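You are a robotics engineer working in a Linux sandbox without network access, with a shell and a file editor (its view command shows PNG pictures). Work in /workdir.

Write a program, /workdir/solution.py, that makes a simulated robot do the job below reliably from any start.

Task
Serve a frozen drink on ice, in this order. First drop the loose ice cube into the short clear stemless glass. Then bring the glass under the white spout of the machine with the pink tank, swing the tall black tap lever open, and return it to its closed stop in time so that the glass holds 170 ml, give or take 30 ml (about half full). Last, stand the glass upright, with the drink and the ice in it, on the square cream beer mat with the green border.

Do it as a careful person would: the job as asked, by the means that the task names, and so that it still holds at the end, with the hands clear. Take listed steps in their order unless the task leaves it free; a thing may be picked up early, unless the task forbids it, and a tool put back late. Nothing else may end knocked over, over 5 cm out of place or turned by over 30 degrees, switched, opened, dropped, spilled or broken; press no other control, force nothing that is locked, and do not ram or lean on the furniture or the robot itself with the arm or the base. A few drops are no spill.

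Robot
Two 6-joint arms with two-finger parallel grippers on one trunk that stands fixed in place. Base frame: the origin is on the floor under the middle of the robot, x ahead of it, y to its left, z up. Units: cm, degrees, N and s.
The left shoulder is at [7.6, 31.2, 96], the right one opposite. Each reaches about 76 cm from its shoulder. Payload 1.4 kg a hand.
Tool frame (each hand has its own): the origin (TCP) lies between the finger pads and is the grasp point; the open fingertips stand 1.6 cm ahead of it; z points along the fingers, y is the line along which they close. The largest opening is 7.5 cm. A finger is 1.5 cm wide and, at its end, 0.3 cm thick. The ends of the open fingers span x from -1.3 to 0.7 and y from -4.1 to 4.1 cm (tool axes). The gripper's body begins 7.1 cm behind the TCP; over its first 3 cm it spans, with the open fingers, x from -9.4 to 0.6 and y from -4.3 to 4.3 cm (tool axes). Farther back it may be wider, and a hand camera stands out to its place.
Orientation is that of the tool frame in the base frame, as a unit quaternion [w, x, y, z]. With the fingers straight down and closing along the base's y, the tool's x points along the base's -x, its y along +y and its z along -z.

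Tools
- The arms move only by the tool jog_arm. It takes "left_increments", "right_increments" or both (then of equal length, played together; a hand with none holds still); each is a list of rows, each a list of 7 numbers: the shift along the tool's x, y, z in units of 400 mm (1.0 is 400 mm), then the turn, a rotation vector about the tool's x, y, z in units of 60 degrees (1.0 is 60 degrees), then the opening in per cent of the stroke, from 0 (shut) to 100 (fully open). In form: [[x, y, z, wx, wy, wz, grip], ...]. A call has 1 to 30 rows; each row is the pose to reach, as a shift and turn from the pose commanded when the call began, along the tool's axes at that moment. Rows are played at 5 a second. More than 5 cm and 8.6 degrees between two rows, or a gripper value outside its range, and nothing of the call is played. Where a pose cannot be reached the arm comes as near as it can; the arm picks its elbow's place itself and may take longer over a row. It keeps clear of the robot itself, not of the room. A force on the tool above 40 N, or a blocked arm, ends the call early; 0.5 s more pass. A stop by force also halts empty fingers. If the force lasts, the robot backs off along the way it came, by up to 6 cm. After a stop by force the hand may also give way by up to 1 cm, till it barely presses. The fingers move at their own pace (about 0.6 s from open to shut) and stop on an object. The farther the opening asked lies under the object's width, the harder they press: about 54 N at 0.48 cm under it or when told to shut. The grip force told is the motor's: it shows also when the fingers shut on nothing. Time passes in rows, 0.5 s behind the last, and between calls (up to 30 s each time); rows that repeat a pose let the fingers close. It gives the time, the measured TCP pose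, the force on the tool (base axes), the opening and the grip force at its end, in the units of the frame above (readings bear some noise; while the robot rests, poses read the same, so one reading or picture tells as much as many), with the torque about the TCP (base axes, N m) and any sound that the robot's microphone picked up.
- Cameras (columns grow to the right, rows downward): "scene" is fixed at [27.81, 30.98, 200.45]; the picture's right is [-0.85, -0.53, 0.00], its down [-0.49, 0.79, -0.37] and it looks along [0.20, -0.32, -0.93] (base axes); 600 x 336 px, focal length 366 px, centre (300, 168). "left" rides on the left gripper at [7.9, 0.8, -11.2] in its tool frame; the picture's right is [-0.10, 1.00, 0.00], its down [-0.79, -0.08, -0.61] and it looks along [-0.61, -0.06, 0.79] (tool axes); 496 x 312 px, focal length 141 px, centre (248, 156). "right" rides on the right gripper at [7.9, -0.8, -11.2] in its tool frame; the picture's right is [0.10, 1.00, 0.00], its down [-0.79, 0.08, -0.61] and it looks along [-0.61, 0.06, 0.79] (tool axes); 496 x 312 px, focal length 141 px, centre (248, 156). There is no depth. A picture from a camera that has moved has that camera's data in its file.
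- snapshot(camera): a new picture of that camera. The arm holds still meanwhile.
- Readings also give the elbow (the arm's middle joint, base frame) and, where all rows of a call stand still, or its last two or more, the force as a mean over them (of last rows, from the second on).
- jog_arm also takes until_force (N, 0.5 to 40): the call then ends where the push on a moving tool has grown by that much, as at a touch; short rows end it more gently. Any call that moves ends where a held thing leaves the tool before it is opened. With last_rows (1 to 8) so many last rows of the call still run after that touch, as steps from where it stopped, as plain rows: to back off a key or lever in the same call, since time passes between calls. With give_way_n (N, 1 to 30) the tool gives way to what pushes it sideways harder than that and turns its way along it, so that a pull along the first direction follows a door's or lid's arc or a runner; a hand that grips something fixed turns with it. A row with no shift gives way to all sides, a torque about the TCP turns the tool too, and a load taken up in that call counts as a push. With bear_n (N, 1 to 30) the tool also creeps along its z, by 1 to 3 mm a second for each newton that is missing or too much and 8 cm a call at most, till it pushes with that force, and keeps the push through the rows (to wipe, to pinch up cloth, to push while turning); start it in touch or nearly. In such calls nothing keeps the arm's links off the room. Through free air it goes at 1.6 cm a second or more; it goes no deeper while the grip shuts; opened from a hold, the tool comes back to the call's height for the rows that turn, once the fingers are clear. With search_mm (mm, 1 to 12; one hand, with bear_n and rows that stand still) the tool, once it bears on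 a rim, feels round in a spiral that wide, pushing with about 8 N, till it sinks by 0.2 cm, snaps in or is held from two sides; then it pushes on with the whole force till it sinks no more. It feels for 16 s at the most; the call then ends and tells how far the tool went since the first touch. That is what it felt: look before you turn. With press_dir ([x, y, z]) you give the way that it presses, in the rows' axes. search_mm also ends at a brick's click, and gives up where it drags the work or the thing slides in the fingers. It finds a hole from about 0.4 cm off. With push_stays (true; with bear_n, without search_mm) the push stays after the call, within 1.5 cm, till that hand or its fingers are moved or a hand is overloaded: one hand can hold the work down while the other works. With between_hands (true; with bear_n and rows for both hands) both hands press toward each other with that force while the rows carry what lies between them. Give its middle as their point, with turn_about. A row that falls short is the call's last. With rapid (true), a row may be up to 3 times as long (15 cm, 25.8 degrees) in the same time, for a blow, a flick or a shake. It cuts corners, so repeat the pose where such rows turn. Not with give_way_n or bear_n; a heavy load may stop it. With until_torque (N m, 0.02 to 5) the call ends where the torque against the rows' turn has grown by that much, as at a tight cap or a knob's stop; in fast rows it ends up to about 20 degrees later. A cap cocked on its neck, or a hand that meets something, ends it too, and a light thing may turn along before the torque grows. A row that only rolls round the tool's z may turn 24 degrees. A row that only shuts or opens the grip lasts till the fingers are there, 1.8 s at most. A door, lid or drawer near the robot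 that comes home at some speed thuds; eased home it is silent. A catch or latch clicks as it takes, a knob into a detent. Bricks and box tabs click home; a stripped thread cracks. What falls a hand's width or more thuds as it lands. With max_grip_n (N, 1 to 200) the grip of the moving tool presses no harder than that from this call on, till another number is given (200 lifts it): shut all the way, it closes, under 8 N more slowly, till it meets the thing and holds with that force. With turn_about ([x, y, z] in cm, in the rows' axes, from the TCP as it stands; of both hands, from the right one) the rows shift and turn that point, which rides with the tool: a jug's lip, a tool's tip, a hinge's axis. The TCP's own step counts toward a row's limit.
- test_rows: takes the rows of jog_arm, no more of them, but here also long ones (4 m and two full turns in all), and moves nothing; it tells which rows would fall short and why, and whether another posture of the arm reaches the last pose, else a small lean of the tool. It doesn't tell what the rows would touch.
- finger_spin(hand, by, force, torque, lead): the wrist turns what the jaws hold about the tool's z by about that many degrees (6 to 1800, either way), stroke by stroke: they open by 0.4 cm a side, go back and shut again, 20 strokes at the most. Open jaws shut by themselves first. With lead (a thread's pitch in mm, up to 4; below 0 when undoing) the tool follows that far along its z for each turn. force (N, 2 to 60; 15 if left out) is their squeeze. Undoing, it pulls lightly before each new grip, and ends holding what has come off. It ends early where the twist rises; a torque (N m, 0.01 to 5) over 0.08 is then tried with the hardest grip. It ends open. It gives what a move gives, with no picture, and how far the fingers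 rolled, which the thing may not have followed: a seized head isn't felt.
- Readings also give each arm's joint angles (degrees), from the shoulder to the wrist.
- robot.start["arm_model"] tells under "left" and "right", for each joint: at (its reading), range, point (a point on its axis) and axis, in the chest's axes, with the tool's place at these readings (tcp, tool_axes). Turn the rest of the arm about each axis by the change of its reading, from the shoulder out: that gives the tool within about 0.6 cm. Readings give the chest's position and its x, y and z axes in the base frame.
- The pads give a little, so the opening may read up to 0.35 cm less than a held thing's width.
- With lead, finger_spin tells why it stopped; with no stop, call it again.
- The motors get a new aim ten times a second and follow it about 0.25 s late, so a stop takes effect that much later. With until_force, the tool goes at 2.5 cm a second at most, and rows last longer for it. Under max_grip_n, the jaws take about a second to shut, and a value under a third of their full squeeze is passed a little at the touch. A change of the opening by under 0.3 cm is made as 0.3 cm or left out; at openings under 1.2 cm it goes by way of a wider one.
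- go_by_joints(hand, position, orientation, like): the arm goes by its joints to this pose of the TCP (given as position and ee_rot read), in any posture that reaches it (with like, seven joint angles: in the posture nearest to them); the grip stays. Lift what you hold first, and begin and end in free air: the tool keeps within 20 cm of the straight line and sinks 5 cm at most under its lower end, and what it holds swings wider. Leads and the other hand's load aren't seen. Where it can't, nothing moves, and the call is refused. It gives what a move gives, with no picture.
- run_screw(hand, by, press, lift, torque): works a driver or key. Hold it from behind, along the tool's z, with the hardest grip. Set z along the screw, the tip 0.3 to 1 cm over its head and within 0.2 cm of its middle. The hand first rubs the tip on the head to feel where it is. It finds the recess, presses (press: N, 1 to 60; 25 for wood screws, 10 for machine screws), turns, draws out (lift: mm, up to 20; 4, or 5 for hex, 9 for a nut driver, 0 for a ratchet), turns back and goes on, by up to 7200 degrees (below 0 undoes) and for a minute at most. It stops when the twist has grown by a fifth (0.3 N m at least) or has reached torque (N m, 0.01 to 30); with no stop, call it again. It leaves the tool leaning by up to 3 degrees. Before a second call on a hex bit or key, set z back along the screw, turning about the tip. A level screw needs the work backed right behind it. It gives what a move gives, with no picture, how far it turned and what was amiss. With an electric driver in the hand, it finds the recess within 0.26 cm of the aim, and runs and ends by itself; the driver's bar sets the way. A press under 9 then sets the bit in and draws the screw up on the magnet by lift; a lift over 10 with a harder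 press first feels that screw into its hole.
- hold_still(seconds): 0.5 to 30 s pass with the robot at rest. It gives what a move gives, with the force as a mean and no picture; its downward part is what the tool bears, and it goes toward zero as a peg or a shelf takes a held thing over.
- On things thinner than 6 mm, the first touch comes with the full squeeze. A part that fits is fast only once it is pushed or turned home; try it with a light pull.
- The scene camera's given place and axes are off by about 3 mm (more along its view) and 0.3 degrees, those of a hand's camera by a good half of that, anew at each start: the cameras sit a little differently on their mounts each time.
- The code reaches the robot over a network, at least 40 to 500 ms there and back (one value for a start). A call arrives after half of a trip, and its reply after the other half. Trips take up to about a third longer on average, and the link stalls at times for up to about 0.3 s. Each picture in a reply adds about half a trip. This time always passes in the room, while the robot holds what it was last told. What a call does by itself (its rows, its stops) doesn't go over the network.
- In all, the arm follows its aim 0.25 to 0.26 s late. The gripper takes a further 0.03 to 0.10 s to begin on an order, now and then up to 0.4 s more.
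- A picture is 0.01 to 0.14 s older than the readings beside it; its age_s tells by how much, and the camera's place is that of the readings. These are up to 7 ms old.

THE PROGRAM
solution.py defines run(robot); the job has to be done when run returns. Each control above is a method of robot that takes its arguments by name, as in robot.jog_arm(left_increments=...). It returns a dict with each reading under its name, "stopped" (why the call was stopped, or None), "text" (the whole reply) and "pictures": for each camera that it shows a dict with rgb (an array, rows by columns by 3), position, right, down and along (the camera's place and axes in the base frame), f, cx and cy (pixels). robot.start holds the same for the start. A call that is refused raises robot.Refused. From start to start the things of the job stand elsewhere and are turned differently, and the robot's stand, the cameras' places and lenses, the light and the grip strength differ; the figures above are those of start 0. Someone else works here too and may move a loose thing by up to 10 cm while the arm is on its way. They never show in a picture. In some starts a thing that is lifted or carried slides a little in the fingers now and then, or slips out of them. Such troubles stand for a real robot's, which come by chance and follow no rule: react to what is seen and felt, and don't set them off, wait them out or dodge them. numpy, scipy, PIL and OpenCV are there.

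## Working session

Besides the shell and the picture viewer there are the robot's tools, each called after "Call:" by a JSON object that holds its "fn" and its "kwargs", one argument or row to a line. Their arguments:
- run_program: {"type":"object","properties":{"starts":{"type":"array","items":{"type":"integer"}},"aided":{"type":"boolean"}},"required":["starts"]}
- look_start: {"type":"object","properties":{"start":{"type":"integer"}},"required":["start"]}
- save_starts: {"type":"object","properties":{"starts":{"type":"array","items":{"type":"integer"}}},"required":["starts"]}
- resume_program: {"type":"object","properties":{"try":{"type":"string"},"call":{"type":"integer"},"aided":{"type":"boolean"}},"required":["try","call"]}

Start 0 reads:
clock: 0.0
left_position: [32.81, 53.44, 89.64]
left_ee_rot: [0.003, -0.003, 1.0, 0.003]
left_contact_force: [0.0, -0.3, 0.7]
left_torque: [0.03, -0.03, 0.04]
left_grip_width: 7.5
left_grasp_force: 0.1
left_joint angles: [-36.9, 27.7, 0.0, 89.1, 62.7, 90.0, -36.7]
left_elbow: [17.39, 38.61, 119.4]
right_position: [39.74, -29.83, 88.43]
right_ee_rot: [0.001, -0.005, 1.0, 0.002]
right_contact_force: [-0.2, 0.2, 0.5]
right_torque: [0.04, -0.02, 0.0]
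right_grip_width: 7.5
right_grasp_force: 0.1
right_joint angles: [0.2, 26.8, 0.0, 93.3, 59.8, 89.8, -0.3]
right_elbow: [19.9, -29.9, 119.6]
chest position: [0.0, -0.01, 96.01]
chest axes: [[1.0, 0.0, 0.0], [0.0, 1.0, 0.0], [0.0, 0.0, 1.0]]
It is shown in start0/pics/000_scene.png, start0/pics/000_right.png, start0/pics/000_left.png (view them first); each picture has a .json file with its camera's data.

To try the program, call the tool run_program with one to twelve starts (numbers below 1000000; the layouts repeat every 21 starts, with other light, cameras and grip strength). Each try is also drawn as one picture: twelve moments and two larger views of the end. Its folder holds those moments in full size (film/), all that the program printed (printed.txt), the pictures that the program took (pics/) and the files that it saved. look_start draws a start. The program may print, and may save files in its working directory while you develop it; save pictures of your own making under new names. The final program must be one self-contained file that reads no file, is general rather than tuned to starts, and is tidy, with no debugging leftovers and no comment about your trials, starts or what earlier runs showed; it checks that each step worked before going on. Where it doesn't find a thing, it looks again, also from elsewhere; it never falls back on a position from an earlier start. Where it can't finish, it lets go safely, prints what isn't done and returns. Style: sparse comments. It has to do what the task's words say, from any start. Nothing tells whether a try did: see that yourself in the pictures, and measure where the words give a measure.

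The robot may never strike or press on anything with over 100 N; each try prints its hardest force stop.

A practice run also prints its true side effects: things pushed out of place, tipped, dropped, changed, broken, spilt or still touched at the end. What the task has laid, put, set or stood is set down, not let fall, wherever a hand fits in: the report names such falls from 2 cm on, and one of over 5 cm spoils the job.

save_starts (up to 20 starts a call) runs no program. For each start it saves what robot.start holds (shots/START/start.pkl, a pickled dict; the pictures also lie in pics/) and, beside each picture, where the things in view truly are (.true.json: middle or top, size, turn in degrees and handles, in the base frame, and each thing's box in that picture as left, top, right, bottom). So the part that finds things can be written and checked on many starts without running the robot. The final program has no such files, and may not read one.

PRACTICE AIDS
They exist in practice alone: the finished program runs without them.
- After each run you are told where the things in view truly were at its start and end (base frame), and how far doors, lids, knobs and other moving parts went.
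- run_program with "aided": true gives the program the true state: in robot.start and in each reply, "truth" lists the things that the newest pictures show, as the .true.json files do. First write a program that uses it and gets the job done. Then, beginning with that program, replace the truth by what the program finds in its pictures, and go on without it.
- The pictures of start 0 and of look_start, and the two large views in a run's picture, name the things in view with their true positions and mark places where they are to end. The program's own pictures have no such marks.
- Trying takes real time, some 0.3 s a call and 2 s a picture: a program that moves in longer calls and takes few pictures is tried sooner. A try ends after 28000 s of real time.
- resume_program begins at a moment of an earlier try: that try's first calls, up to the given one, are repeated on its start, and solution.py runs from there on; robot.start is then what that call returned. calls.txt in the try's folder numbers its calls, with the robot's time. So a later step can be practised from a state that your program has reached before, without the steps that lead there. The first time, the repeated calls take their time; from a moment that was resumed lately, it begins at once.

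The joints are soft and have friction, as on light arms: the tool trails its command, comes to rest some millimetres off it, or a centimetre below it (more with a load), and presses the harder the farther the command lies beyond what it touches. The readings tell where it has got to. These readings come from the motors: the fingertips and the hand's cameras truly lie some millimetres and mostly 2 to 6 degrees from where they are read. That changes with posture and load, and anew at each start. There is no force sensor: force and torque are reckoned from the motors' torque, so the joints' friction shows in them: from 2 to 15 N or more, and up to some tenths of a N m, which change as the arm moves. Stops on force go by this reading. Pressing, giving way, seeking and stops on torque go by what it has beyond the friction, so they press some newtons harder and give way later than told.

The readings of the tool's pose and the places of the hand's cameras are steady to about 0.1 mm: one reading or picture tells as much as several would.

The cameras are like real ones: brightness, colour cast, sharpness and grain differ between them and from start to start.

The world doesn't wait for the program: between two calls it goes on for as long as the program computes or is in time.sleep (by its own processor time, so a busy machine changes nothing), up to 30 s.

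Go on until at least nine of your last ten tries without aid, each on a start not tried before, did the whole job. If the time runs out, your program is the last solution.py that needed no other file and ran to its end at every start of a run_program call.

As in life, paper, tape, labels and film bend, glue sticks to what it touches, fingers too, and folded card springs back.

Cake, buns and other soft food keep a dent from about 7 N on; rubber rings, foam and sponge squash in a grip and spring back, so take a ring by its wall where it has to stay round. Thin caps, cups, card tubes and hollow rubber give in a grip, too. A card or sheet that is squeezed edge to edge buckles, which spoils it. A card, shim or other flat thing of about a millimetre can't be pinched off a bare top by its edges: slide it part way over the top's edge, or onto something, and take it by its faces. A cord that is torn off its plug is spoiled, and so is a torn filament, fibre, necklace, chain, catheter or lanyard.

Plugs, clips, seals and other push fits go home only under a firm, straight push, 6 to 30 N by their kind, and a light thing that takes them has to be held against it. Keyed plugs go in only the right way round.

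```bash
cd /workdir; ls -laR . | head -50; cat start0/pics/*.json; nproc; free -g; python3 -c "import sys, numpy, scipy, cv2, PIL; print(sys.version, numpy.__version__, scipy.__version__, cv2.__version__, PIL.__version__)"
```

```text
.:
total 16
drwxr-xr-x  4 agent agent 4096 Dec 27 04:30 .
drwxr-xr-x 22 root  root  4096 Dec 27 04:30 ..
drwxr-xr-x  2 agent agent 4096 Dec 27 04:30 pics
drwxr-xr-x  3 agent agent 4096 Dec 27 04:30 start0

./pics:
total 8
drwxr-xr-x 2 agent agent 4096 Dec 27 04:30 .
drwxr-xr-x 4 agent agent 4096 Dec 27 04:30 ..

./start0:
total 12
drwxr-xr-x 3 agent agent 4096 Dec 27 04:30 .
drwxr-xr-x 4 agent agent 4096 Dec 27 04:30 ..
drwxr-xr-x 2 agent agent 4096 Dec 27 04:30 pics

./start0/pics:
total 760
drwxr-xr-x 2 agent agent   4096 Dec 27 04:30 .
drwxr-xr-x 3 agent agent   4096 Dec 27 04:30 ..
-rw-r--r-- 1 agent agent    195 Jan  1  1970 000_left.json
-rw-r--r-- 1 agent agent 219761 Jan  1  1970 000_left.png
-rw-r--r-- 1 agent agent    193 Jan  1  1970 000_right.json
-rw-r--r-- 1 agent agent 233405 Jan  1  1970 000_right.png
-rw-r--r-- 1 agent agent    197 Jan  1  1970 000_scene.json
-rw-r--r-- 1 agent agent 299626 Jan  1  1970 000_scene.png
{"position": [24.76, 54.12, 100.75], "right": [0.0919, 0.9958, 0.0054], "down": [0.7824, -0.0755, 0.6182], "along": [0.616, -0.0526, -0.786], "f": 140.7, "cx": 248.0, "cy": 156.0, "age_s": 0.047}{"position": [31.87, -30.77, 99.73], "right": [-0.1079, 0.9941, 0.0034], "down": [0.785, 0.0831, 0.6139], "along": [0.61, 0.0689, -0.7894], "f": 140.7, "cx": 248.0, "cy": 156.0, "age_s": 0.044}{"position": [27.81, 30.98, 200.45], "right": [-0.8475, -0.5308, 0.0], "down": [-0.4923, 0.7862, -0.3736], "along": [0.1983, -0.3166, -0.9276], "f": 365.5, "cx": 300.0, "cy": 168.0, "age_s": 0.041}2
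               total        used        free      shared  buff/cache   available
Mem:               3           0           3           0           0           3
Swap:              0           0           0
3.13.15 (main, Aug  5 2026, 12:25:43) [GCC 15.3.0] 2.3.5 1.16.1 4.12.0 12.3.0
```

View /workdir/start0/pics/000_scene.png

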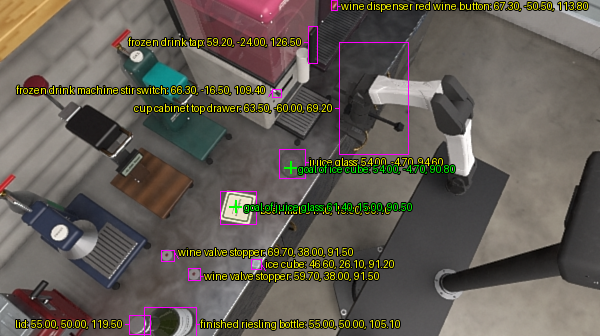

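View /workdir/start0/pics/000_right.png

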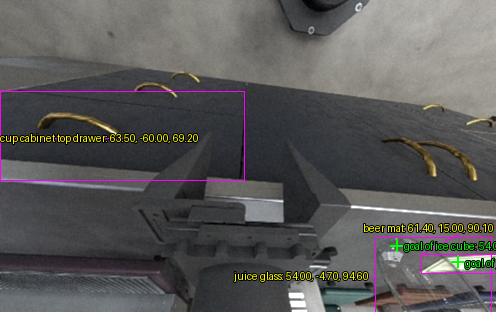

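View /workdir/start0/pics/000_left.png

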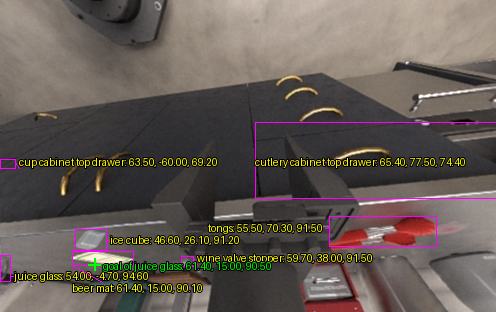

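Call:
{"fn": "save_starts", "kwargs": {
  "starts": [0,1,2,3,4,5,6,7,8,9,10,11,12,13,14,15,16,17,18,19]
}}

```text
shots/0: start.pkl, pics/000_scene.true.json, pics/000_right.true.json, pics/000_left.true.json
shots/1: start.pkl, pics/000_scene.true.json, pics/000_right.true.json, pics/000_left.true.json
shots/2: start.pkl, pics/000_scene.true.json, pics/000_right.true.json, pics/000_left.true.json
shots/3: start.pkl, pics/000_scene.true.json, pics/000_right.true.json, pics/000_left.true.json
shots/4: start.pkl, pics/000_scene.true.json, pics/000_right.true.json, pics/000_left.true.json
shots/5: start.pkl, pics/000_scene.true.json, pics/000_right.true.json, pics/000_left.true.json
shots/6: start.pkl, pics/000_scene.true.json, pics/000_right.true.json, pics/000_left.true.json
shots/7: start.pkl, pics/000_scene.true.json, pics/000_right.true.json, pics/000_left.true.json
shots/8: start.pkl, pics/000_scene.true.json, pics/000_right.true.json, pics/000_left.true.json
shots/9: start.pkl, pics/000_scene.true.json, pics/000_right.true.json, pics/000_left.true.json
shots/10: start.pkl, pics/000_scene.true.json, pics/000_right.true.json, pics/000_left.true.json
shots/11: start.pkl, pics/000_scene.true.json, pics/000_right.true.json, pics/000_left.true.json
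shots/12: start.pkl, pics/000_scene.true.json, pics/000_right.true.json, pics/000_left.true.json
shots/13: start.pkl, pics/000_scene.true.json, pics/000_right.true.json, pics/000_left.true.json
shots/14: start.pkl, pics/000_scene.true.json, pics/000_right.true.json, pics/000_left.true.json
shots/15: start.pkl, pics/000_scene.true.json, pics/000_right.true.json, pics/000_left.true.json
shots/16: start.pkl, pics/000_scene.true.json, pics/000_right.true.json, pics/000_left.true.json
shots/17: start.pkl, pics/000_scene.true.json, pics/000_right.true.json, pics/000_left.true.json
shots/18: start.pkl, pics/000_scene.true.json, pics/000_right.true.json, pics/000_left.true.json
shots/19: start.pkl, pics/000_scene.true.json, pics/000_right.true.json, pics/000_left.true.json
```

Call:
{"fn": "look_start", "kwargs": {
  "start": 1
}}

```text
clock: 0.0
left_position: [39.87, 29.76, 88.56]
left_ee_rot: [0.003, 0.004, 1.0, -0.003]
left_contact_force: [0.2, -0.3, 0.7]
left_torque: [0.01, -0.04, 0.0]
left_grip_width: 7.5
left_grasp_force: 0.1
left_joint angles: [0.3, 26.7, 0.0, 93.1, 59.8, 89.7, -0.2]
left_elbow: [19.82, 29.9, 119.61]
right_position: [39.92, -29.78, 88.43]
right_ee_rot: [0.004, -0.004, 1.0, 0.003]
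right_contact_force: [0.1, -0.1, 0.0]
right_torque: [0.01, -0.04, 0.0]
right_grip_width: 7.5
right_grasp_force: 0.0
right_joint angles: [0.2, 26.8, 0.0, 93.2, 59.5, 89.6, -0.3]
right_elbow: [19.9, -29.91, 119.61]
chest position: [-0.02, -0.0, 95.99]
chest axes: [[1.0, 0.0, 0.0], [0.0, 1.0, 0.0], [0.0, 0.0, 1.0]]
pictures: runs/002_start1/pics/000_scene.png, runs/002_start1/pics/000_right.png, runs/002_start1/pics/000_left.png
```

```bash
cd /workdir; ls -R shots/0; cat shots/0/pics/000_scene.true.json; echo; python3 -c "
import pickle
d=pickle.load(open('shots/0/start.pkl','rb'))
for k,v in d.items():
    if k=='pictures':
        for c,p in v.items(): print(c,{a:(b if a!='rgb' else b.shape) for a,b in p.items()})
    else: print(k,':',v)
"
```

```text
shots/0:
pics
start.pkl

shots/0/pics:
000_left.json
000_left.png
000_left.true.json
000_right.json
000_right.png
000_right.true.json
000_scene.json
000_scene.png
000_scene.true.json
{"time_s": 0.0, "things": [{"name": "ice cube", "centre": [46.6, 26.1, 91.2], "size": [2.4, 2.4, 2.4], "yaw": -70.0, "tilt": 0, "foot_top_z": [90.0, 92.4], "box": [251, 259, 261, 269]}, {"name": "juice glass", "centre": [54.0, -4.7, 94.6], "size": [8.2, 8.2, 9.2], "yaw": -44.0, "tilt": 0, "foot_top_z": [90.0, 99.2], "box": [279, 149, 305, 178]}, {"name": "beer mat", "centre": [61.4, 15.0, 90.1], "size": [9.4, 9.4, 0.2], "yaw": 112.0, "tilt": 0, "foot_top_z": [90.0, 90.2], "box": [220, 191, 256, 224]}, {"name": "finished riesling bottle", "centre": [55.0, 50.0, 105.1], "size": [7.4, 7.4, 30.3], "yaw": -90.0, "tilt": 0, "foot_top_z": [90.0, 120.3], "box": [144, 307, 196, 336]}, {"name": "tongs", "centre": [55.5, 70.3, 91.5], "size": [26.9, 4.5, 3.0], "yaw": 100.0, "tilt": 0, "foot_top_z": [90.0, 93.0], "handles": [[57.4, 67.5, 91.5]]}, {"name":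 "wine valve stopper", "centre": [59.7, 38.0, 91.5], "size": [3.2, 3.2, 2.9], "yaw": 90.0, "tilt": 0, "foot_top_z": [90.0, 92.9], "box": [188, 268, 200, 280]}, {"name": "frozen drink machine stir switch", "centre": [66.3, -16.5, 109.4], "handles": [[65.8, -16.5, 109.2]], "moves": "turns", "axis": [0.0, 1.0, 0.0], "pivot": [68.0, -16.5, 110.0], "now": -20.0, "shut_open": [-20.0, 20.0], "box": [272, 89, 281, 97]}, {"name": "lid", "centre": [55.0, 50.0, 119.5], "size": [3.5, 3.5, 2.2], "yaw": -90.0, "tilt": 0, "foot_top_z": [118.4, 120.6], "box": [129, 315, 150, 334]}, {"name": "wine valve stopper", "centre": [69.7, 38.0, 91.5], "size": [3.2, 3.2, 2.9], "yaw": 90.0, "tilt": 0, "foot_top_z": [90.0, 92.9], "box": [161, 250, 174, 261]}, {"name": "wine dispenser red wine button", "centre": [67.3, -50.5, 113.8], "handles": [[66.9, -50.5, 113.8]], "moves": "slides", "axis": [1.0, 0.0, 0.0], "now": -0.0, "shut_open": [0.0, 0.3], "box": [331, 0, 337, 10]}, {"name": "cutlery cabinet top drawer", "centre": [65.4, 77.5, 74.4], "handles": [[45.0, 77.5, 79.0]], "moves": "slides", "axis": [-1.0, 0.0, 0.0], "now": 0.0, "shut_open": [0.0, 38.0]}, {"name": "cup cabinet top drawer", "centre": [63.5, -60.0, 69.2], "handles": [[45.0, -60.0, 76.3]], "moves": "slides", "axis": [-1.0, 0.0, 0.0], "now": 0.0, "shut_open": [0.0, 38.0], "box": [339, 42, 408, 154]}, {"name": "frozen drink tap", "centre": [59.2, -24.0, 126.5], "handles": [[59.2, -24.0, 129.5]], "moves": "turns", "axis": [0.0, -1.0, 0.0], "pivot": [59.5, -24.0, 121.0], "now": -0.0, "shut_open": [0.0, 35.0], "box": [308, 26, 317, 63]}]}
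stopped : None
text : clock: 0.0
left_position: [32.81, 53.44, 89.64]
left_ee_rot: [0.003, -0.003, 1.0, 0.003]
left_contact_force: [0.0, -0.3, 0.7]
left_torque: [0.03, -0.03, 0.04]
left_grip_width: 7.5
left_grasp_force: 0.1
left_joint angles: [-36.9, 27.7, 0.0, 89.1, 62.7, 90.0, -36.7]
left_elbow: [17.39, 38.61, 119.4]
right_position: [39.74, -29.83, 88.43]
right_ee_rot: [0.001, -0.005, 1.0, 0.002]
right_contact_force: [-0.2, 0.2, 0.5]
right_torque: [0.04, -0.02, 0.0]
right_grip_width: 7.5
right_grasp_force: 0.1
right_joint angles: [0.2, 26.8, 0.0, 93.3, 59.8, 89.8, -0.3]
right_elbow: [19.9, -29.9, 119.6]
chest position: [0.0, -0.01, 96.01]
chest axes: [[1.0, 0.0, 0.0], [0.0, 1.0, 0.0], [0.0, 0.0, 1.0]]
clock : 0.0
left_position : [32.81, 53.44, 89.64]
left_ee_rot : [0.003, -0.003, 1.0, 0.003]
left_contact_force : [0.0, -0.3, 0.7]
left_torque : [0.03, -0.03, 0.04]
left_grip_width : 7.5
left_grasp_force : 0.1
left_joint angles : [-36.9, 27.7, 0.0, 89.1, 62.7, 90.0, -36.7]
left_elbow : [17.39, 38.61, 119.4]
right_position : [39.74, -29.83, 88.43]
right_ee_rot : [0.001, -0.005, 1.0, 0.002]
right_contact_force : [-0.2, 0.2, 0.5]
right_torque : [0.04, -0.02, 0.0]
right_grip_width : 7.5
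right_grasp_force : 0.1
right_joint angles : [0.2, 26.8, 0.0, 93.3, 59.8, 89.8, -0.3]
right_elbow : [19.9, -29.9, 119.6]
chest position : [0.0, -0.01, 96.01]
chest axes : [[1.0, 0.0, 0.0], [0.0, 1.0, 0.0], [0.0, 0.0, 1.0]]
scene {'position': array([ 27.81,  30.98, 200.45]), 'right': array([-0.8475, -0.5308,  0.    ]), 'down': array([-0.4923,  0.7862, -0.3736]), 'along': array([ 0.1983, -0.3166, -0.9276]), 'f': 365.5, 'cx': 300.0, 'cy': 168.0, 'age_s': 0.041, 'rgb': (336, 600, 3)}
right {'position': array([ 31.87, -30.77,  99.73]), 'right': array([-0.1079,  0.9941,  0.0034]), 'down': array([0.785 , 0.0831, 0.6139]), 'along': array([ 0.61  ,  0.0689, -0.7894]), 'f': 140.7, 'cx': 248.0, 'cy': 156.0, 'age_s': 0.044, 'rgb': (312, 496, 3)}
left {'position': array([ 24.76,  54.12, 100.75]), 'right': array([0.0919, 0.9958, 0.0054]), 'down': array([ 0.7824, -0.0755,  0.6182]), 'along': array([ 0.616 , -0.0526, -0.786 ]), 'f': 140.7, 'cx': 248.0, 'cy': 156.0, 'age_s': 0.047, 'rgb': (312, 496, 3)}
arm_model : {'left': {'at': [-36.95, 27.68, 0.0, 89.13, 62.68, 89.96, -36.66], 'range': [[-148.0, 173.0], [-88.0, 118.0], [0.0, 0.0], [2.0, 175.0], [-88.0, 88.0], [2.0, 178.0], [-118.0, 118.0]], 'point': [[6.0, 30.0, -4.09], [7.6, 31.2, 0.0], [7.6, 31.2, 0.0], [17.4, 38.57, 23.38], [37.04, 53.34, 17.68], [40.25, 55.76, 10.31], [37.12, 53.4, 6.75]], 'axis': [[0.0, 0.0, -1.0], [-0.6011, 0.7992, 0.0], [0.0, 0.0, 0.0], [-0.6011, 0.7992, 0.0], [-0.6011, 0.7992, 0.0], [0.7992, 0.601, 0.0088], [-0.0074, -0.0048, 1.0]], 'slides': [False, False, False, False, False, False, False], 'tcp': [32.81, 53.44, -6.38], 'tool_axes': [[-1.0, -0.0049, -0.0074], [-0.005, 1.0, 0.0047], [0.0074, 0.0048, -1.0]]}, 'right': {'at': [0.24, 26.82, 0.0, 93.29, 59.8, 89.79, -0.31], 'range': [[-148.0, 173.0], [-88.0, 118.0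], [0.0, 0.0], [2.0, 175.0], [-88.0, 88.0], [2.0, 178.0], [-118.0, 118.0]], 'point': [[6.0, -30.0, -4.09], [8.0, -29.99, 0.0], [8.0, -29.99, 0.0], [19.91, -29.94, 23.56], [44.11, -29.83, 16.46], [48.08, -29.82, 9.07], [44.13, -29.82, 5.53]], 'axis': [[0.0, 0.0, 1.0], [-0.0043, 1.0, 0.0], [0.0, 0.0, 0.0], [-0.0043, 1.0, 0.0], [-0.0043, 1.0, 0.0], [-1.0, -0.0043, -0.0015], [0.0015, 0.0037, -1.0]], 'slides': [False, False, False, False, False, False, False], 'tcp': [39.75, -29.82, -7.58], 'tool_axes': [[-1.0, -0.0098, -0.0015], [-0.0098, 0.9999, 0.0037], [0.0015, 0.0037, -1.0]]}}
```

View /workdir/runs/002_start1/pics/000_scene.png

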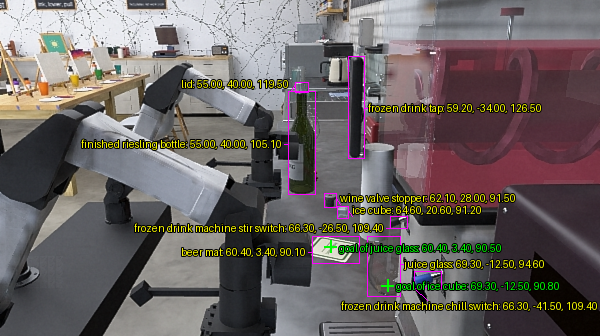

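Call:
{"fn": "save_starts", "kwargs": {
  "starts": [20,21,22,23,24,25,26,27,28,29,30,31,32,33,34,35,36,37,38,39]
}}

```text
shots/20: start.pkl, pics/000_scene.true.json, pics/000_right.true.json, pics/000_left.true.json
shots/21: start.pkl, pics/000_scene.true.json, pics/000_right.true.json, pics/000_left.true.json
shots/22: start.pkl, pics/000_scene.true.json, pics/000_right.true.json, pics/000_left.true.json
shots/23: start.pkl, pics/000_scene.true.json, pics/000_right.true.json, pics/000_left.true.json
shots/24: start.pkl, pics/000_scene.true.json, pics/000_right.true.json, pics/000_left.true.json
shots/25: start.pkl, pics/000_scene.true.json, pics/000_right.true.json, pics/000_left.true.json
shots/26: start.pkl, pics/000_scene.true.json, pics/000_right.true.json, pics/000_left.true.json
shots/27: start.pkl, pics/000_scene.true.json, pics/000_right.true.json, pics/000_left.true.json
shots/28: start.pkl, pics/000_scene.true.json, pics/000_right.true.json, pics/000_left.true.json
shots/29: start.pkl, pics/000_scene.true.json, pics/000_right.true.json, pics/000_left.true.json
shots/30: start.pkl, pics/000_scene.true.json, pics/000_right.true.json, pics/000_left.true.json
shots/31: start.pkl, pics/000_scene.true.json, pics/000_right.true.json, pics/000_left.true.json
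shots/32: start.pkl, pics/000_scene.true.json, pics/000_right.true.json, pics/000_left.true.json
shots/33: start.pkl, pics/000_scene.true.json, pics/000_right.true.json, pics/000_left.true.json
shots/34: start.pkl, pics/000_scene.true.json, pics/000_right.true.json, pics/000_left.true.json
shots/35: start.pkl, pics/000_scene.true.json, pics/000_right.true.json, pics/000_left.true.json
shots/36: start.pkl, pics/000_scene.true.json, pics/000_right.true.json, pics/000_left.true.json
shots/37: start.pkl, pics/000_scene.true.json, pics/000_right.true.json, pics/000_left.true.json
shots/38: start.pkl, pics/000_scene.true.json, pics/000_right.true.json, pics/000_left.true.json
shots/39: start.pkl, pics/000_scene.true.json, pics/000_right.true.json, pics/000_left.true.json
```

```bash
cd /workdir; mkdir -p dev out; cat > dev/tab.py <<'E'
import pickle,json,numpy as np,sys
for s in range(40):
    d=pickle.load(open(f'shots/{s}/start.pkl','rb'))
    T={}
    for c in ['scene','left','right']:
        for t in json.load(open(f'shots/{s}/pics/000_{c}.true.json'))['things']:
            T.setdefault(t['name'],t)
            if 'box' in t: T[t['name']].setdefault('seen',[]).append(c[0])
    p=d['pictures']['scene']
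    f=lambda n:(T[n]['centre'],T[n].get('yaw'),''.join(T[n].get('seen',[]))) if n in T else None
    print(s,'cam',p['position'],p['along'].round(2),p['f'],p['rgb'].shape[:2], 'hf',d['pictures']['left']['f'],'L',d['left_position'],'R',d['right_position'])
    print('    ice',f('ice cube'),'glass',f('juice glass'),'mat',f('beer mat'),'tap',f('frozen drink tap'), T.get('frozen drink tap',{}).get('axis'))
E
python3 dev/tab.py
python3 - <<'E'
import cv2,numpy as np
for k in range(4):
    ims=[]
    for s in range(k*6,k*6+6):
        im=cv2.imread(f'/workdir/shots/{s}/pics/000_scene.png')
        im=cv2.resize(im,(600,336))
        cv2.putText(im,str(s),(5,25),0,0.9,(0,255,255),2)
        ims.append(im)
    cv2.imwrite(f'/workdir/out/m{k}.png',np.vstack([np.hstack(ims[i*2:i*2+2]) for i in range(3)]))
E
```

```text
0 cam [ 27.81  30.98 200.45] [ 0.2  -0.32 -0.93] 365.5 (336, 600) hf 140.7 L [32.81, 53.44, 89.64] R [39.74, -29.83, 88.43]
    ice ([46.6, 26.1, 91.2], -70.0, 'sl') glass ([54.0, -4.7, 94.6], -44.0, 'slr') mat ([61.4, 15.0, 90.1], 112.0, 'slr') tap ([59.2, -24.0, 126.5], None, 's') [0.0, -1.0, 0.0]
1 cam [ 51.91 -85.04 135.04] [ 0.02  0.96 -0.29] 461.6 (336, 600) hf 140.7 L [39.87, 29.76, 88.56] R [39.92, -29.78, 88.43]
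    ice ([64.6, 20.6, 91.2], -109.0, 'sr') glass ([69.3, -12.5, 94.6], -59.0, 'slr') mat ([60.4, 3.4, 90.1], -115.0, 'slr') tap ([59.2, -34.0, 126.5], None, 's') [0.0, -1.0, 0.0]
2 cam [ 83.48  66.57 142.36] [-0.45 -0.78 -0.43] 404.8 (336, 600) hf 140.7 L [39.69, 30.11, 88.63] R [39.77, -29.98, 88.42]
    ice ([50.9, 15.0, 91.2], 158.0, 'sl') glass ([49.6, -3.6, 94.6], -113.0, 'slr') mat ([60.9, 14.2, 90.1], 58.0, 'slr') tap ([59.2, -29.0, 126.5], None, 's') [0.0, -1.0, 0.0]
3 cam [ 78.65  69.53 142.63] [-0.41 -0.82 -0.4 ] 461.6 (336, 600) hf 140.7 L [39.8, 29.75, 88.55] R [39.76, -29.95, 88.42]
    ice ([48.5, 15.5, 91.2], -65.0, 'sl') glass ([49.6, 3.8, 94.6], 86.0, 'slr') mat ([64.8, 1.0, 90.1], 44.0, 'slr') tap ([59.2, -19.0, 126.5], None, 's') [0.0, -1.0, 0.0]
4 cam [ 70.12  79.06 133.55] [-0.23 -0.91 -0.34] 392.4 (336, 600) hf 140.7 L [39.62, 29.75, 88.59] R [39.83, -29.95, 88.44]
    ice ([62.6, 27.1, 91.2], 142.0, 'sr') glass ([55.1, 15.5, 94.6], -145.0, 'slr') mat ([69.4, 18.1, 90.1], 105.0, 'sr') tap ([59.2, -19.0, 126.5], None, 's') [0.0, -1.0, 0.0]
5 cam [ 24.43 -10.04 190.1 ] [ 0.32  0.13 -0.94] 454.9 (336, 600) hf 140.7 L [39.41, 29.78, 89.22] R [39.61, -29.84, 88.4]
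    ice ([62.7, 31.4, 91.2], -81.0, 's') glass ([65.2, -4.3, 94.6], 149.0, 'slr') mat ([57.5, 22.4, 90.1], -73.0, 'slr') tap ([59.2, -24.0, 126.5], None, 's') [0.0, -1.0, 0.0]
6 cam [ 45.95  -8.72 193.34] [ 0.13  0.06 -0.99] 431.3 (336, 600) hf 140.7 L [39.66, 29.77, 88.46] R [39.67, -29.73, 88.42]
    ice ([54.1, 10.6, 91.2], 45.0, 'slr') glass ([54.8, 3.1, 94.6], -91.0, 'slr') mat ([67.7, 10.6, 90.1], -89.0, 'slr') tap ([59.2, -29.0, 126.5], None, 's') [0.0, -1.0, 0.0]
7 cam [ 65.95  75.02 141.89] [-0.18 -0.88 -0.44] 385.2 (336, 600) hf 140.7 L [39.61, 29.76, 89.31] R [39.62, -29.77, 88.41]
    ice ([50.5, 21.2, 91.2], 78.0, 's') glass ([54.3, 1.6, 94.6], 22.0, 'slr') mat ([67.4, 18.1, 90.1], 177.0, 'sr') tap ([59.2, -24.0, 126.5], None, 's') [0.0, -1.0, 0.0]
8 cam [ 80.71  68.44 138.6 ] [-0.45 -0.78 -0.42] 368.7 (336, 600) hf 140.7 L [39.69, 29.99, 88.53] R [39.8, -29.87, 88.43]
    ice ([49.0, 20.9, 91.2], 5.0, 's') glass ([58.0, -1.2, 94.6], 45.0, 'slr') mat ([59.1, 22.7, 90.1], 14.0, 's') tap ([59.2, -24.0, 126.5], None, 's') [0.0, -1.0, 0.0]
9 cam [ 43.45 -77.65 140.75] [ 0.05  0.95 -0.31] 461.6 (336, 600) hf 140.7 L [30.64, 55.51, 88.79] R [39.76, -29.71, 88.43]
    ice ([57.7, 38.3, 91.2], -94.0, 'sl') glass ([56.2, 0.1, 94.6], -133.0, 'slr') mat ([57.7, 13.9, 90.1], -36.0, 'slr') tap ([59.2, -19.0, 126.5], None, 's') [0.0, -1.0, 0.0]
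10 cam [ 25.66  20.73 188.73] [ 0.32 -0.18 -0.93] 393.3 (336, 600) hf 140.7 L [39.99, 29.78, 88.53] R [39.8, -29.93, 88.42]
    ice ([50.0, 19.0, 91.2], 53.0, 'sl') glass ([52.8, 7.8, 94.6], -113.0, 'slr') mat ([69.0, 25.8, 90.1], -60.0, 'sr') tap ([59.2, -19.0, 126.5], None, 's') [0.0, -1.0, 0.0]
11 cam [ 58.23 -78.39 134.1 ] [-0.16  0.96 -0.25] 461.6 (336, 600) hf 140.7 L [39.78, 29.77, 88.48] R [39.66, -29.92, 88.41]
    ice ([52.1, 19.2, 91.2], 132.0, 'sl') glass ([53.7, -5.8, 94.6], -101.0, 'slr') mat ([60.8, 13.9, 90.1], 79.0, 'slr') tap ([59.2, -24.0, 126.5], None, 's') [0.0, -1.0, 0.0]
12 cam [ 87.36  64.12 139.57] [-0.5  -0.76 -0.41] 398.7 (336, 600) hf 140.7 L [39.73, 30.15, 88.5] R [39.64, -29.87, 88.42]
    ice ([49.6, 24.8, 91.2], 88.0, 's') glass ([57.0, 0.9, 94.6], -176.0, 'slr') mat ([58.6, 15.6, 90.1], 82.0, 'slr') tap ([59.2, -24.0, 126.5], None, 's') [0.0, -1.0, 0.0]
13 cam [ 91.26  63.74 141.85] [-0.51 -0.75 -0.42] 410.5 (336, 600) hf 140.7 L [39.84, 29.75, 88.5] R [39.65, -29.98, 88.44]
    ice ([52.5, 9.6, 91.2], -13.0, 'slr') glass ([54.3, -7.3, 94.6], -160.0, 'slr') mat ([63.9, 11.8, 90.1], 12.0, 'slr') tap None None
14 cam [ 63.8  -76.36 137.75] [-0.24  0.92 -0.31] 461.6 (336, 600) hf 140.7 L [39.39, 30.06, 89.07] R [39.62, -29.94, 88.39]
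    ice ([51.4, 24.2, 91.2], 56.0, 's') glass ([55.8, -8.1, 94.6], 169.0, 'slr') mat ([54.1, 8.6, 90.1], 58.0, 'slr') tap ([59.2, -29.0, 126.5], None, 's') [0.0, -1.0, 0.0]
15 cam [ 58.01 -79.48 136.92] [-0.09  0.95 -0.3 ] 461.6 (336, 600) hf 140.7 L [39.8, 29.74, 88.48] R [39.62, -30.07, 88.42]
    ice ([58.2, 25.0, 91.2], -3.0, 'sr') glass ([60.0, -9.7, 94.6], 125.0, 'slr') mat ([63.5, 8.8, 90.1], 113.0, 'slr') tap None None
16 cam [ 27.46 -12.26 190.49] [ 0.23  0.09 -0.97] 416.2 (336, 600) hf 140.7 L [39.7, 29.77, 88.68] R [39.54, -30.05, 88.54]
    ice ([57.0, 25.1, 91.2], -114.0, 's') glass ([49.3, -16.4, 94.6], -18.0, 'sr') mat ([59.4, 11.0, 90.1], 31.0, 'slr') tap ([59.2, -29.0, 126.5], None, 's') [0.0, -1.0, 0.0]
17 cam [ 32.96  16.51 191.08] [ 0.23 -0.23 -0.95] 347.0 (336, 600) hf 140.7 L [39.77, 29.77, 88.46] R [39.59, -29.82, 88.4]
    ice ([57.8, 19.4, 91.2], -9.0, 'sr') glass ([57.7, -10.6, 94.6], -96.0, 'slr') mat ([51.9, 3.3, 90.1], -133.0, 'slr') tap ([59.2, -29.0, 126.5], None, 's') [0.0, -1.0, 0.0]
18 cam [ 42.04  -0.65 193.94] [ 0.13 -0.09 -0.99] 324.7 (336, 600) hf 140.7 L [39.76, 29.77, 88.51] R [39.68, -29.8, 88.43]
    ice ([56.9, 16.9, 91.2], 43.0, 's') glass ([68.7, -5.8, 94.6], 137.0, 'slr') mat ([65.2, 8.4, 90.1], -95.0, 'slr') tap None None
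19 cam [ 12.93  12.15 200.14] [ 0.34 -0.08 -0.94] 461.6 (336, 600) hf 140.7 L [30.4, 55.79, 88.59] R [39.77, -29.8, 88.45]
    ice ([47.2, 30.3, 91.2], -100.0, 'sl') glass ([58.1, 1.5, 94.6], 121.0, 'slr') mat ([61.3, 19.7, 90.1], -122.0, 'slr') tap ([59.2, -19.0, 126.5], None, 's') [0.0, -1.0, 0.0]
20 cam [ 75.92 107.9  150.18] [-0.23 -0.89 -0.38] 461.6 (336, 600) hf 140.7 L [39.69, 29.78, 88.48] R [39.65, -29.78, 88.39]
    ice ([65.1, 27.2, 91.2], 147.0, 'sr') glass ([52.2, 7.0, 94.6], -60.0, 'slr') mat ([65.0, 10.0, 90.1], 11.0, 'slr') tap ([59.2, -19.0, 126.5], None, 's') [0.0, -1.0, 0.0]
21 cam [ 19.81 -16.01 195.95] [ 0.27  0.19 -0.94] 461.6 (336, 600) hf 140.7 L [32.81, 53.43, 89.64] R [39.76, -29.8, 88.44]
    ice ([46.6, 26.1, 91.2], -70.0, 'sl') glass ([54.0, -4.7, 94.6], -44.0, 'slr') mat ([61.4, 15.0, 90.1], 112.0, 'slr') tap ([59.2, -24.0, 126.5], None, 's') [0.0, -1.0, 0.0]
22 cam [ 26.63   4.77 191.78] [ 0.33 -0.12 -0.94] 407.4 (336, 600) hf 140.7 L [39.85, 29.78, 88.56] R [39.9, -29.78, 88.4]
    ice ([64.6, 20.6, 91.2], -109.0, 'sr') glass ([69.3, -12.5, 94.6], -59.0, 'slr') mat ([60.4, 3.4, 90.1], -115.0, 'slr') tap ([59.2, -34.0, 126.5], None, 's') [0.0, -1.0, 0.0]
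23 cam [ 75.73  72.58 136.97] [-0.38 -0.85 -0.37] 407.5 (336, 600) hf 140.7 L [39.68, 30.11, 88.6] R [39.77, -29.99, 88.41]
    ice ([50.9, 15.0, 91.2], 158.0, 'sl') glass ([49.6, -3.6, 94.6], -113.0, 'slr') mat ([60.9, 14.2, 90.1], 58.0, 'slr') tap ([59.2, -29.0, 126.5], None, 's') [0.0, -1.0, 0.0]
24 cam [ 93.43  61.96 140.35] [-0.57 -0.72 -0.41] 423.8 (336, 600) hf 140.7 L [39.79, 29.76, 88.53] R [39.75, -29.98, 88.42]
    ice ([48.5, 15.5, 91.2], -65.0, 'sl') glass ([49.6, 3.8, 94.6], 86.0, 'slr') mat ([64.8, 1.0, 90.1], 44.0, 'slr') tap ([59.2, -19.0, 126.5], None, 's') [0.0, -1.0, 0.0]
25 cam [ 80.41  74.23 139.02] [-0.36 -0.84 -0.41] 388.6 (336, 600) hf 140.7 L [39.63, 29.76, 88.61] R [39.83, -29.95, 88.45]
    ice ([62.6, 27.1, 91.2], 142.0, 's') glass ([55.1, 15.5, 94.6], -145.0, 'slr') mat ([69.4, 18.1, 90.1], 105.0, 'sr') tap ([59.2, -19.0, 126.5], None, 's') [0.0, -1.0, 0.0]
26 cam [ 32.66  13.12 192.45] [ 0.24 -0.08 -0.97] 453.0 (336, 600) hf 140.7 L [39.41, 29.78, 89.23] R [39.64, -29.83, 88.41]
    ice ([62.7, 31.4, 91.2], -81.0, 's') glass ([65.2, -4.3, 94.6], 149.0, 'slr') mat ([57.5, 22.4, 90.1], -73.0, 'slr') tap ([59.2, -24.0, 126.5], None, 's') [0.0, -1.0, 0.0]
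27 cam [ 51.08   7.53 193.6 ] [-0.04 -0.16 -0.99] 410.2 (336, 600) hf 140.7 L [39.66, 29.75, 88.47] R [39.69, -29.75, 88.43]
    ice ([54.1, 10.6, 91.2], 45.0, 'slr') glass ([54.8, 3.1, 94.6], -91.0, 'slr') mat ([67.7, 10.6, 90.1], -89.0, 'slr') tap ([59.2, -29.0, 126.5], None, 's') [0.0, -1.0, 0.0]
28 cam [ 42.43 -76.45 142.24] [ 0.07  0.94 -0.32] 461.6 (336, 600) hf 140.7 L [39.64, 29.74, 89.33] R [39.63, -29.79, 88.42]
    ice ([50.5, 21.2, 91.2], 78.0, 's') glass ([54.3, 1.6, 94.6], 22.0, 'slr') mat ([67.4, 18.1, 90.1], 177.0, 'sr') tap ([59.2, -24.0, 126.5], None, 's') [0.0, -1.0, 0.0]
29 cam [ 21.62  -8.05 189.08] [ 0.33  0.07 -0.94] 461.6 (336, 600) hf 140.7 L [39.73, 29.96, 88.52] R [39.8, -29.87, 88.43]
    ice ([49.0, 20.9, 91.2], 5.0, 's') glass ([58.0, -1.2, 94.6], 45.0, 'slr') mat ([59.1, 22.7, 90.1], 14.0, 's') tap ([59.2, -24.0, 126.5], None, 's') [0.0, -1.0, 0.0]
30 cam [ 55.21 -75.16 146.62] [-0.11  0.91 -0.39] 461.6 (336, 600) hf 140.7 L [30.65, 55.53, 88.81] R [39.74, -29.71, 88.42]
    ice ([57.7, 38.3, 91.2], -94.0, 'sl') glass ([56.2, 0.1, 94.6], -133.0, 'slr') mat ([57.7, 13.9, 90.1], -36.0, 'slr') tap ([59.2, -19.0, 126.5], None, 's') [0.0, -1.0, 0.0]
31 cam [ 41.67  29.88 189.34] [ 0.15 -0.35 -0.92] 389.7 (336, 600) hf 140.7 L [39.96, 29.75, 88.52] R [39.78, -29.93, 88.44]
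    ice ([50.0, 19.0, 91.2], 53.0, 'sl') glass ([52.8, 7.8, 94.6], -113.0, 'slr') mat ([69.0, 25.8, 90.1], -60.0, 'sr') tap ([59.2, -19.0, 126.5], None, 's') [0.0, -1.0, 0.0]
32 cam [ 37.65  29.2  187.14] [ 0.12 -0.42 -0.9 ] 380.4 (336, 600) hf 140.7 L [39.79, 29.75, 88.51] R [39.65, -29.93, 88.41]
    ice ([52.1, 19.2, 91.2], 132.0, 'sl') glass ([53.7, -5.8, 94.6], -101.0, 'slr') mat ([60.8, 13.9, 90.1], 79.0, 'slr') tap ([59.2, -24.0, 126.5], None, 's') [0.0, -1.0, 0.0]
33 cam [ 34.93 -74.85 143.34] [ 0.16  0.93 -0.33] 461.6 (336, 600) hf 140.7 L [39.72, 30.16, 88.51] R [39.63, -29.84, 88.43]
    ice ([49.6, 24.8, 91.2], 88.0, 's') glass ([57.0, 0.9, 94.6], -176.0, 'slr') mat ([58.6, 15.6, 90.1], 82.0, 'slr') tap ([59.2, -24.0, 126.5], None, 's') [0.0, -1.0, 0.0]
34 cam [ 65.32 -78.04 133.52] [-0.21  0.94 -0.25] 461.6 (336, 600) hf 140.7 L [39.85, 29.74, 88.5] R [39.66, -29.98, 88.42]
    ice ([52.5, 9.6, 91.2], -13.0, 'slr') glass ([54.3, -7.3, 94.6], -160.0, 'slr') mat ([63.9, 11.8, 90.1], 12.0, 'slr') tap None None
35 cam [ 72.86  72.5  140.3 ] [-0.32 -0.85 -0.41] 399.6 (336, 600) hf 140.7 L [39.38, 30.06, 89.07] R [39.63, -29.94, 88.39]
    ice ([51.4, 24.2, 91.2], 56.0, 'sl') glass ([55.8, -8.1, 94.6], 169.0, 'slr') mat ([54.1, 8.6, 90.1], 58.0, 'slr') tap ([59.2, -29.0, 126.5], None, 's') [0.0, -1.0, 0.0]
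36 cam [ 86.05  69.78 141.29] [-0.38 -0.83 -0.42] 398.9 (336, 600) hf 140.7 L [39.81, 29.75, 88.48] R [39.63, -30.06, 88.41]
    ice ([58.2, 25.0, 91.2], -3.0, 'sr') glass ([60.0, -9.7, 94.6], 125.0, 'slr') mat ([63.5, 8.8, 90.1], 113.0, 'slr') tap None None
37 cam [ 67.82 -22.72 186.86] [-0.26  0.25 -0.93] 383.4 (336, 600) hf 140.7 L [39.71, 29.78, 88.68] R [39.51, -30.05, 88.54]
    ice ([57.0, 25.1, 91.2], -114.0, 's') glass ([49.3, -16.4, 94.6], -18.0, 'sr') mat ([59.4, 11.0, 90.1], 31.0, 'slr') tap ([59.2, -29.0, 126.5], None, 's') [0.0, -1.0, 0.0]
38 cam [ 69.19 106.22 155.98] [-0.21 -0.89 -0.4 ] 461.6 (336, 600) hf 140.7 L [39.78, 29.76, 88.46] R [39.61, -29.84, 88.39]
    ice ([57.8, 19.4, 91.2], -9.0, 'sr') glass ([57.7, -10.6, 94.6], -96.0, 'slr') mat ([51.9, 3.3, 90.1], -133.0, 'slr') tap ([59.2, -29.0, 126.5], None, 's') [0.0, -1.0, 0.0]
39 cam [ 95.35  67.44 138.4 ] [-0.52 -0.78 -0.35] 461.6 (336, 600) hf 140.7 L [39.76, 29.76, 88.51] R [39.72, -29.85, 88.42]
    ice ([56.9, 16.9, 91.2], 43.0, 'sl') glass ([68.7, -5.8, 94.6], 137.0, 'slr') mat ([65.2, 8.4, 90.1], -95.0, 'slr') tap None None
```

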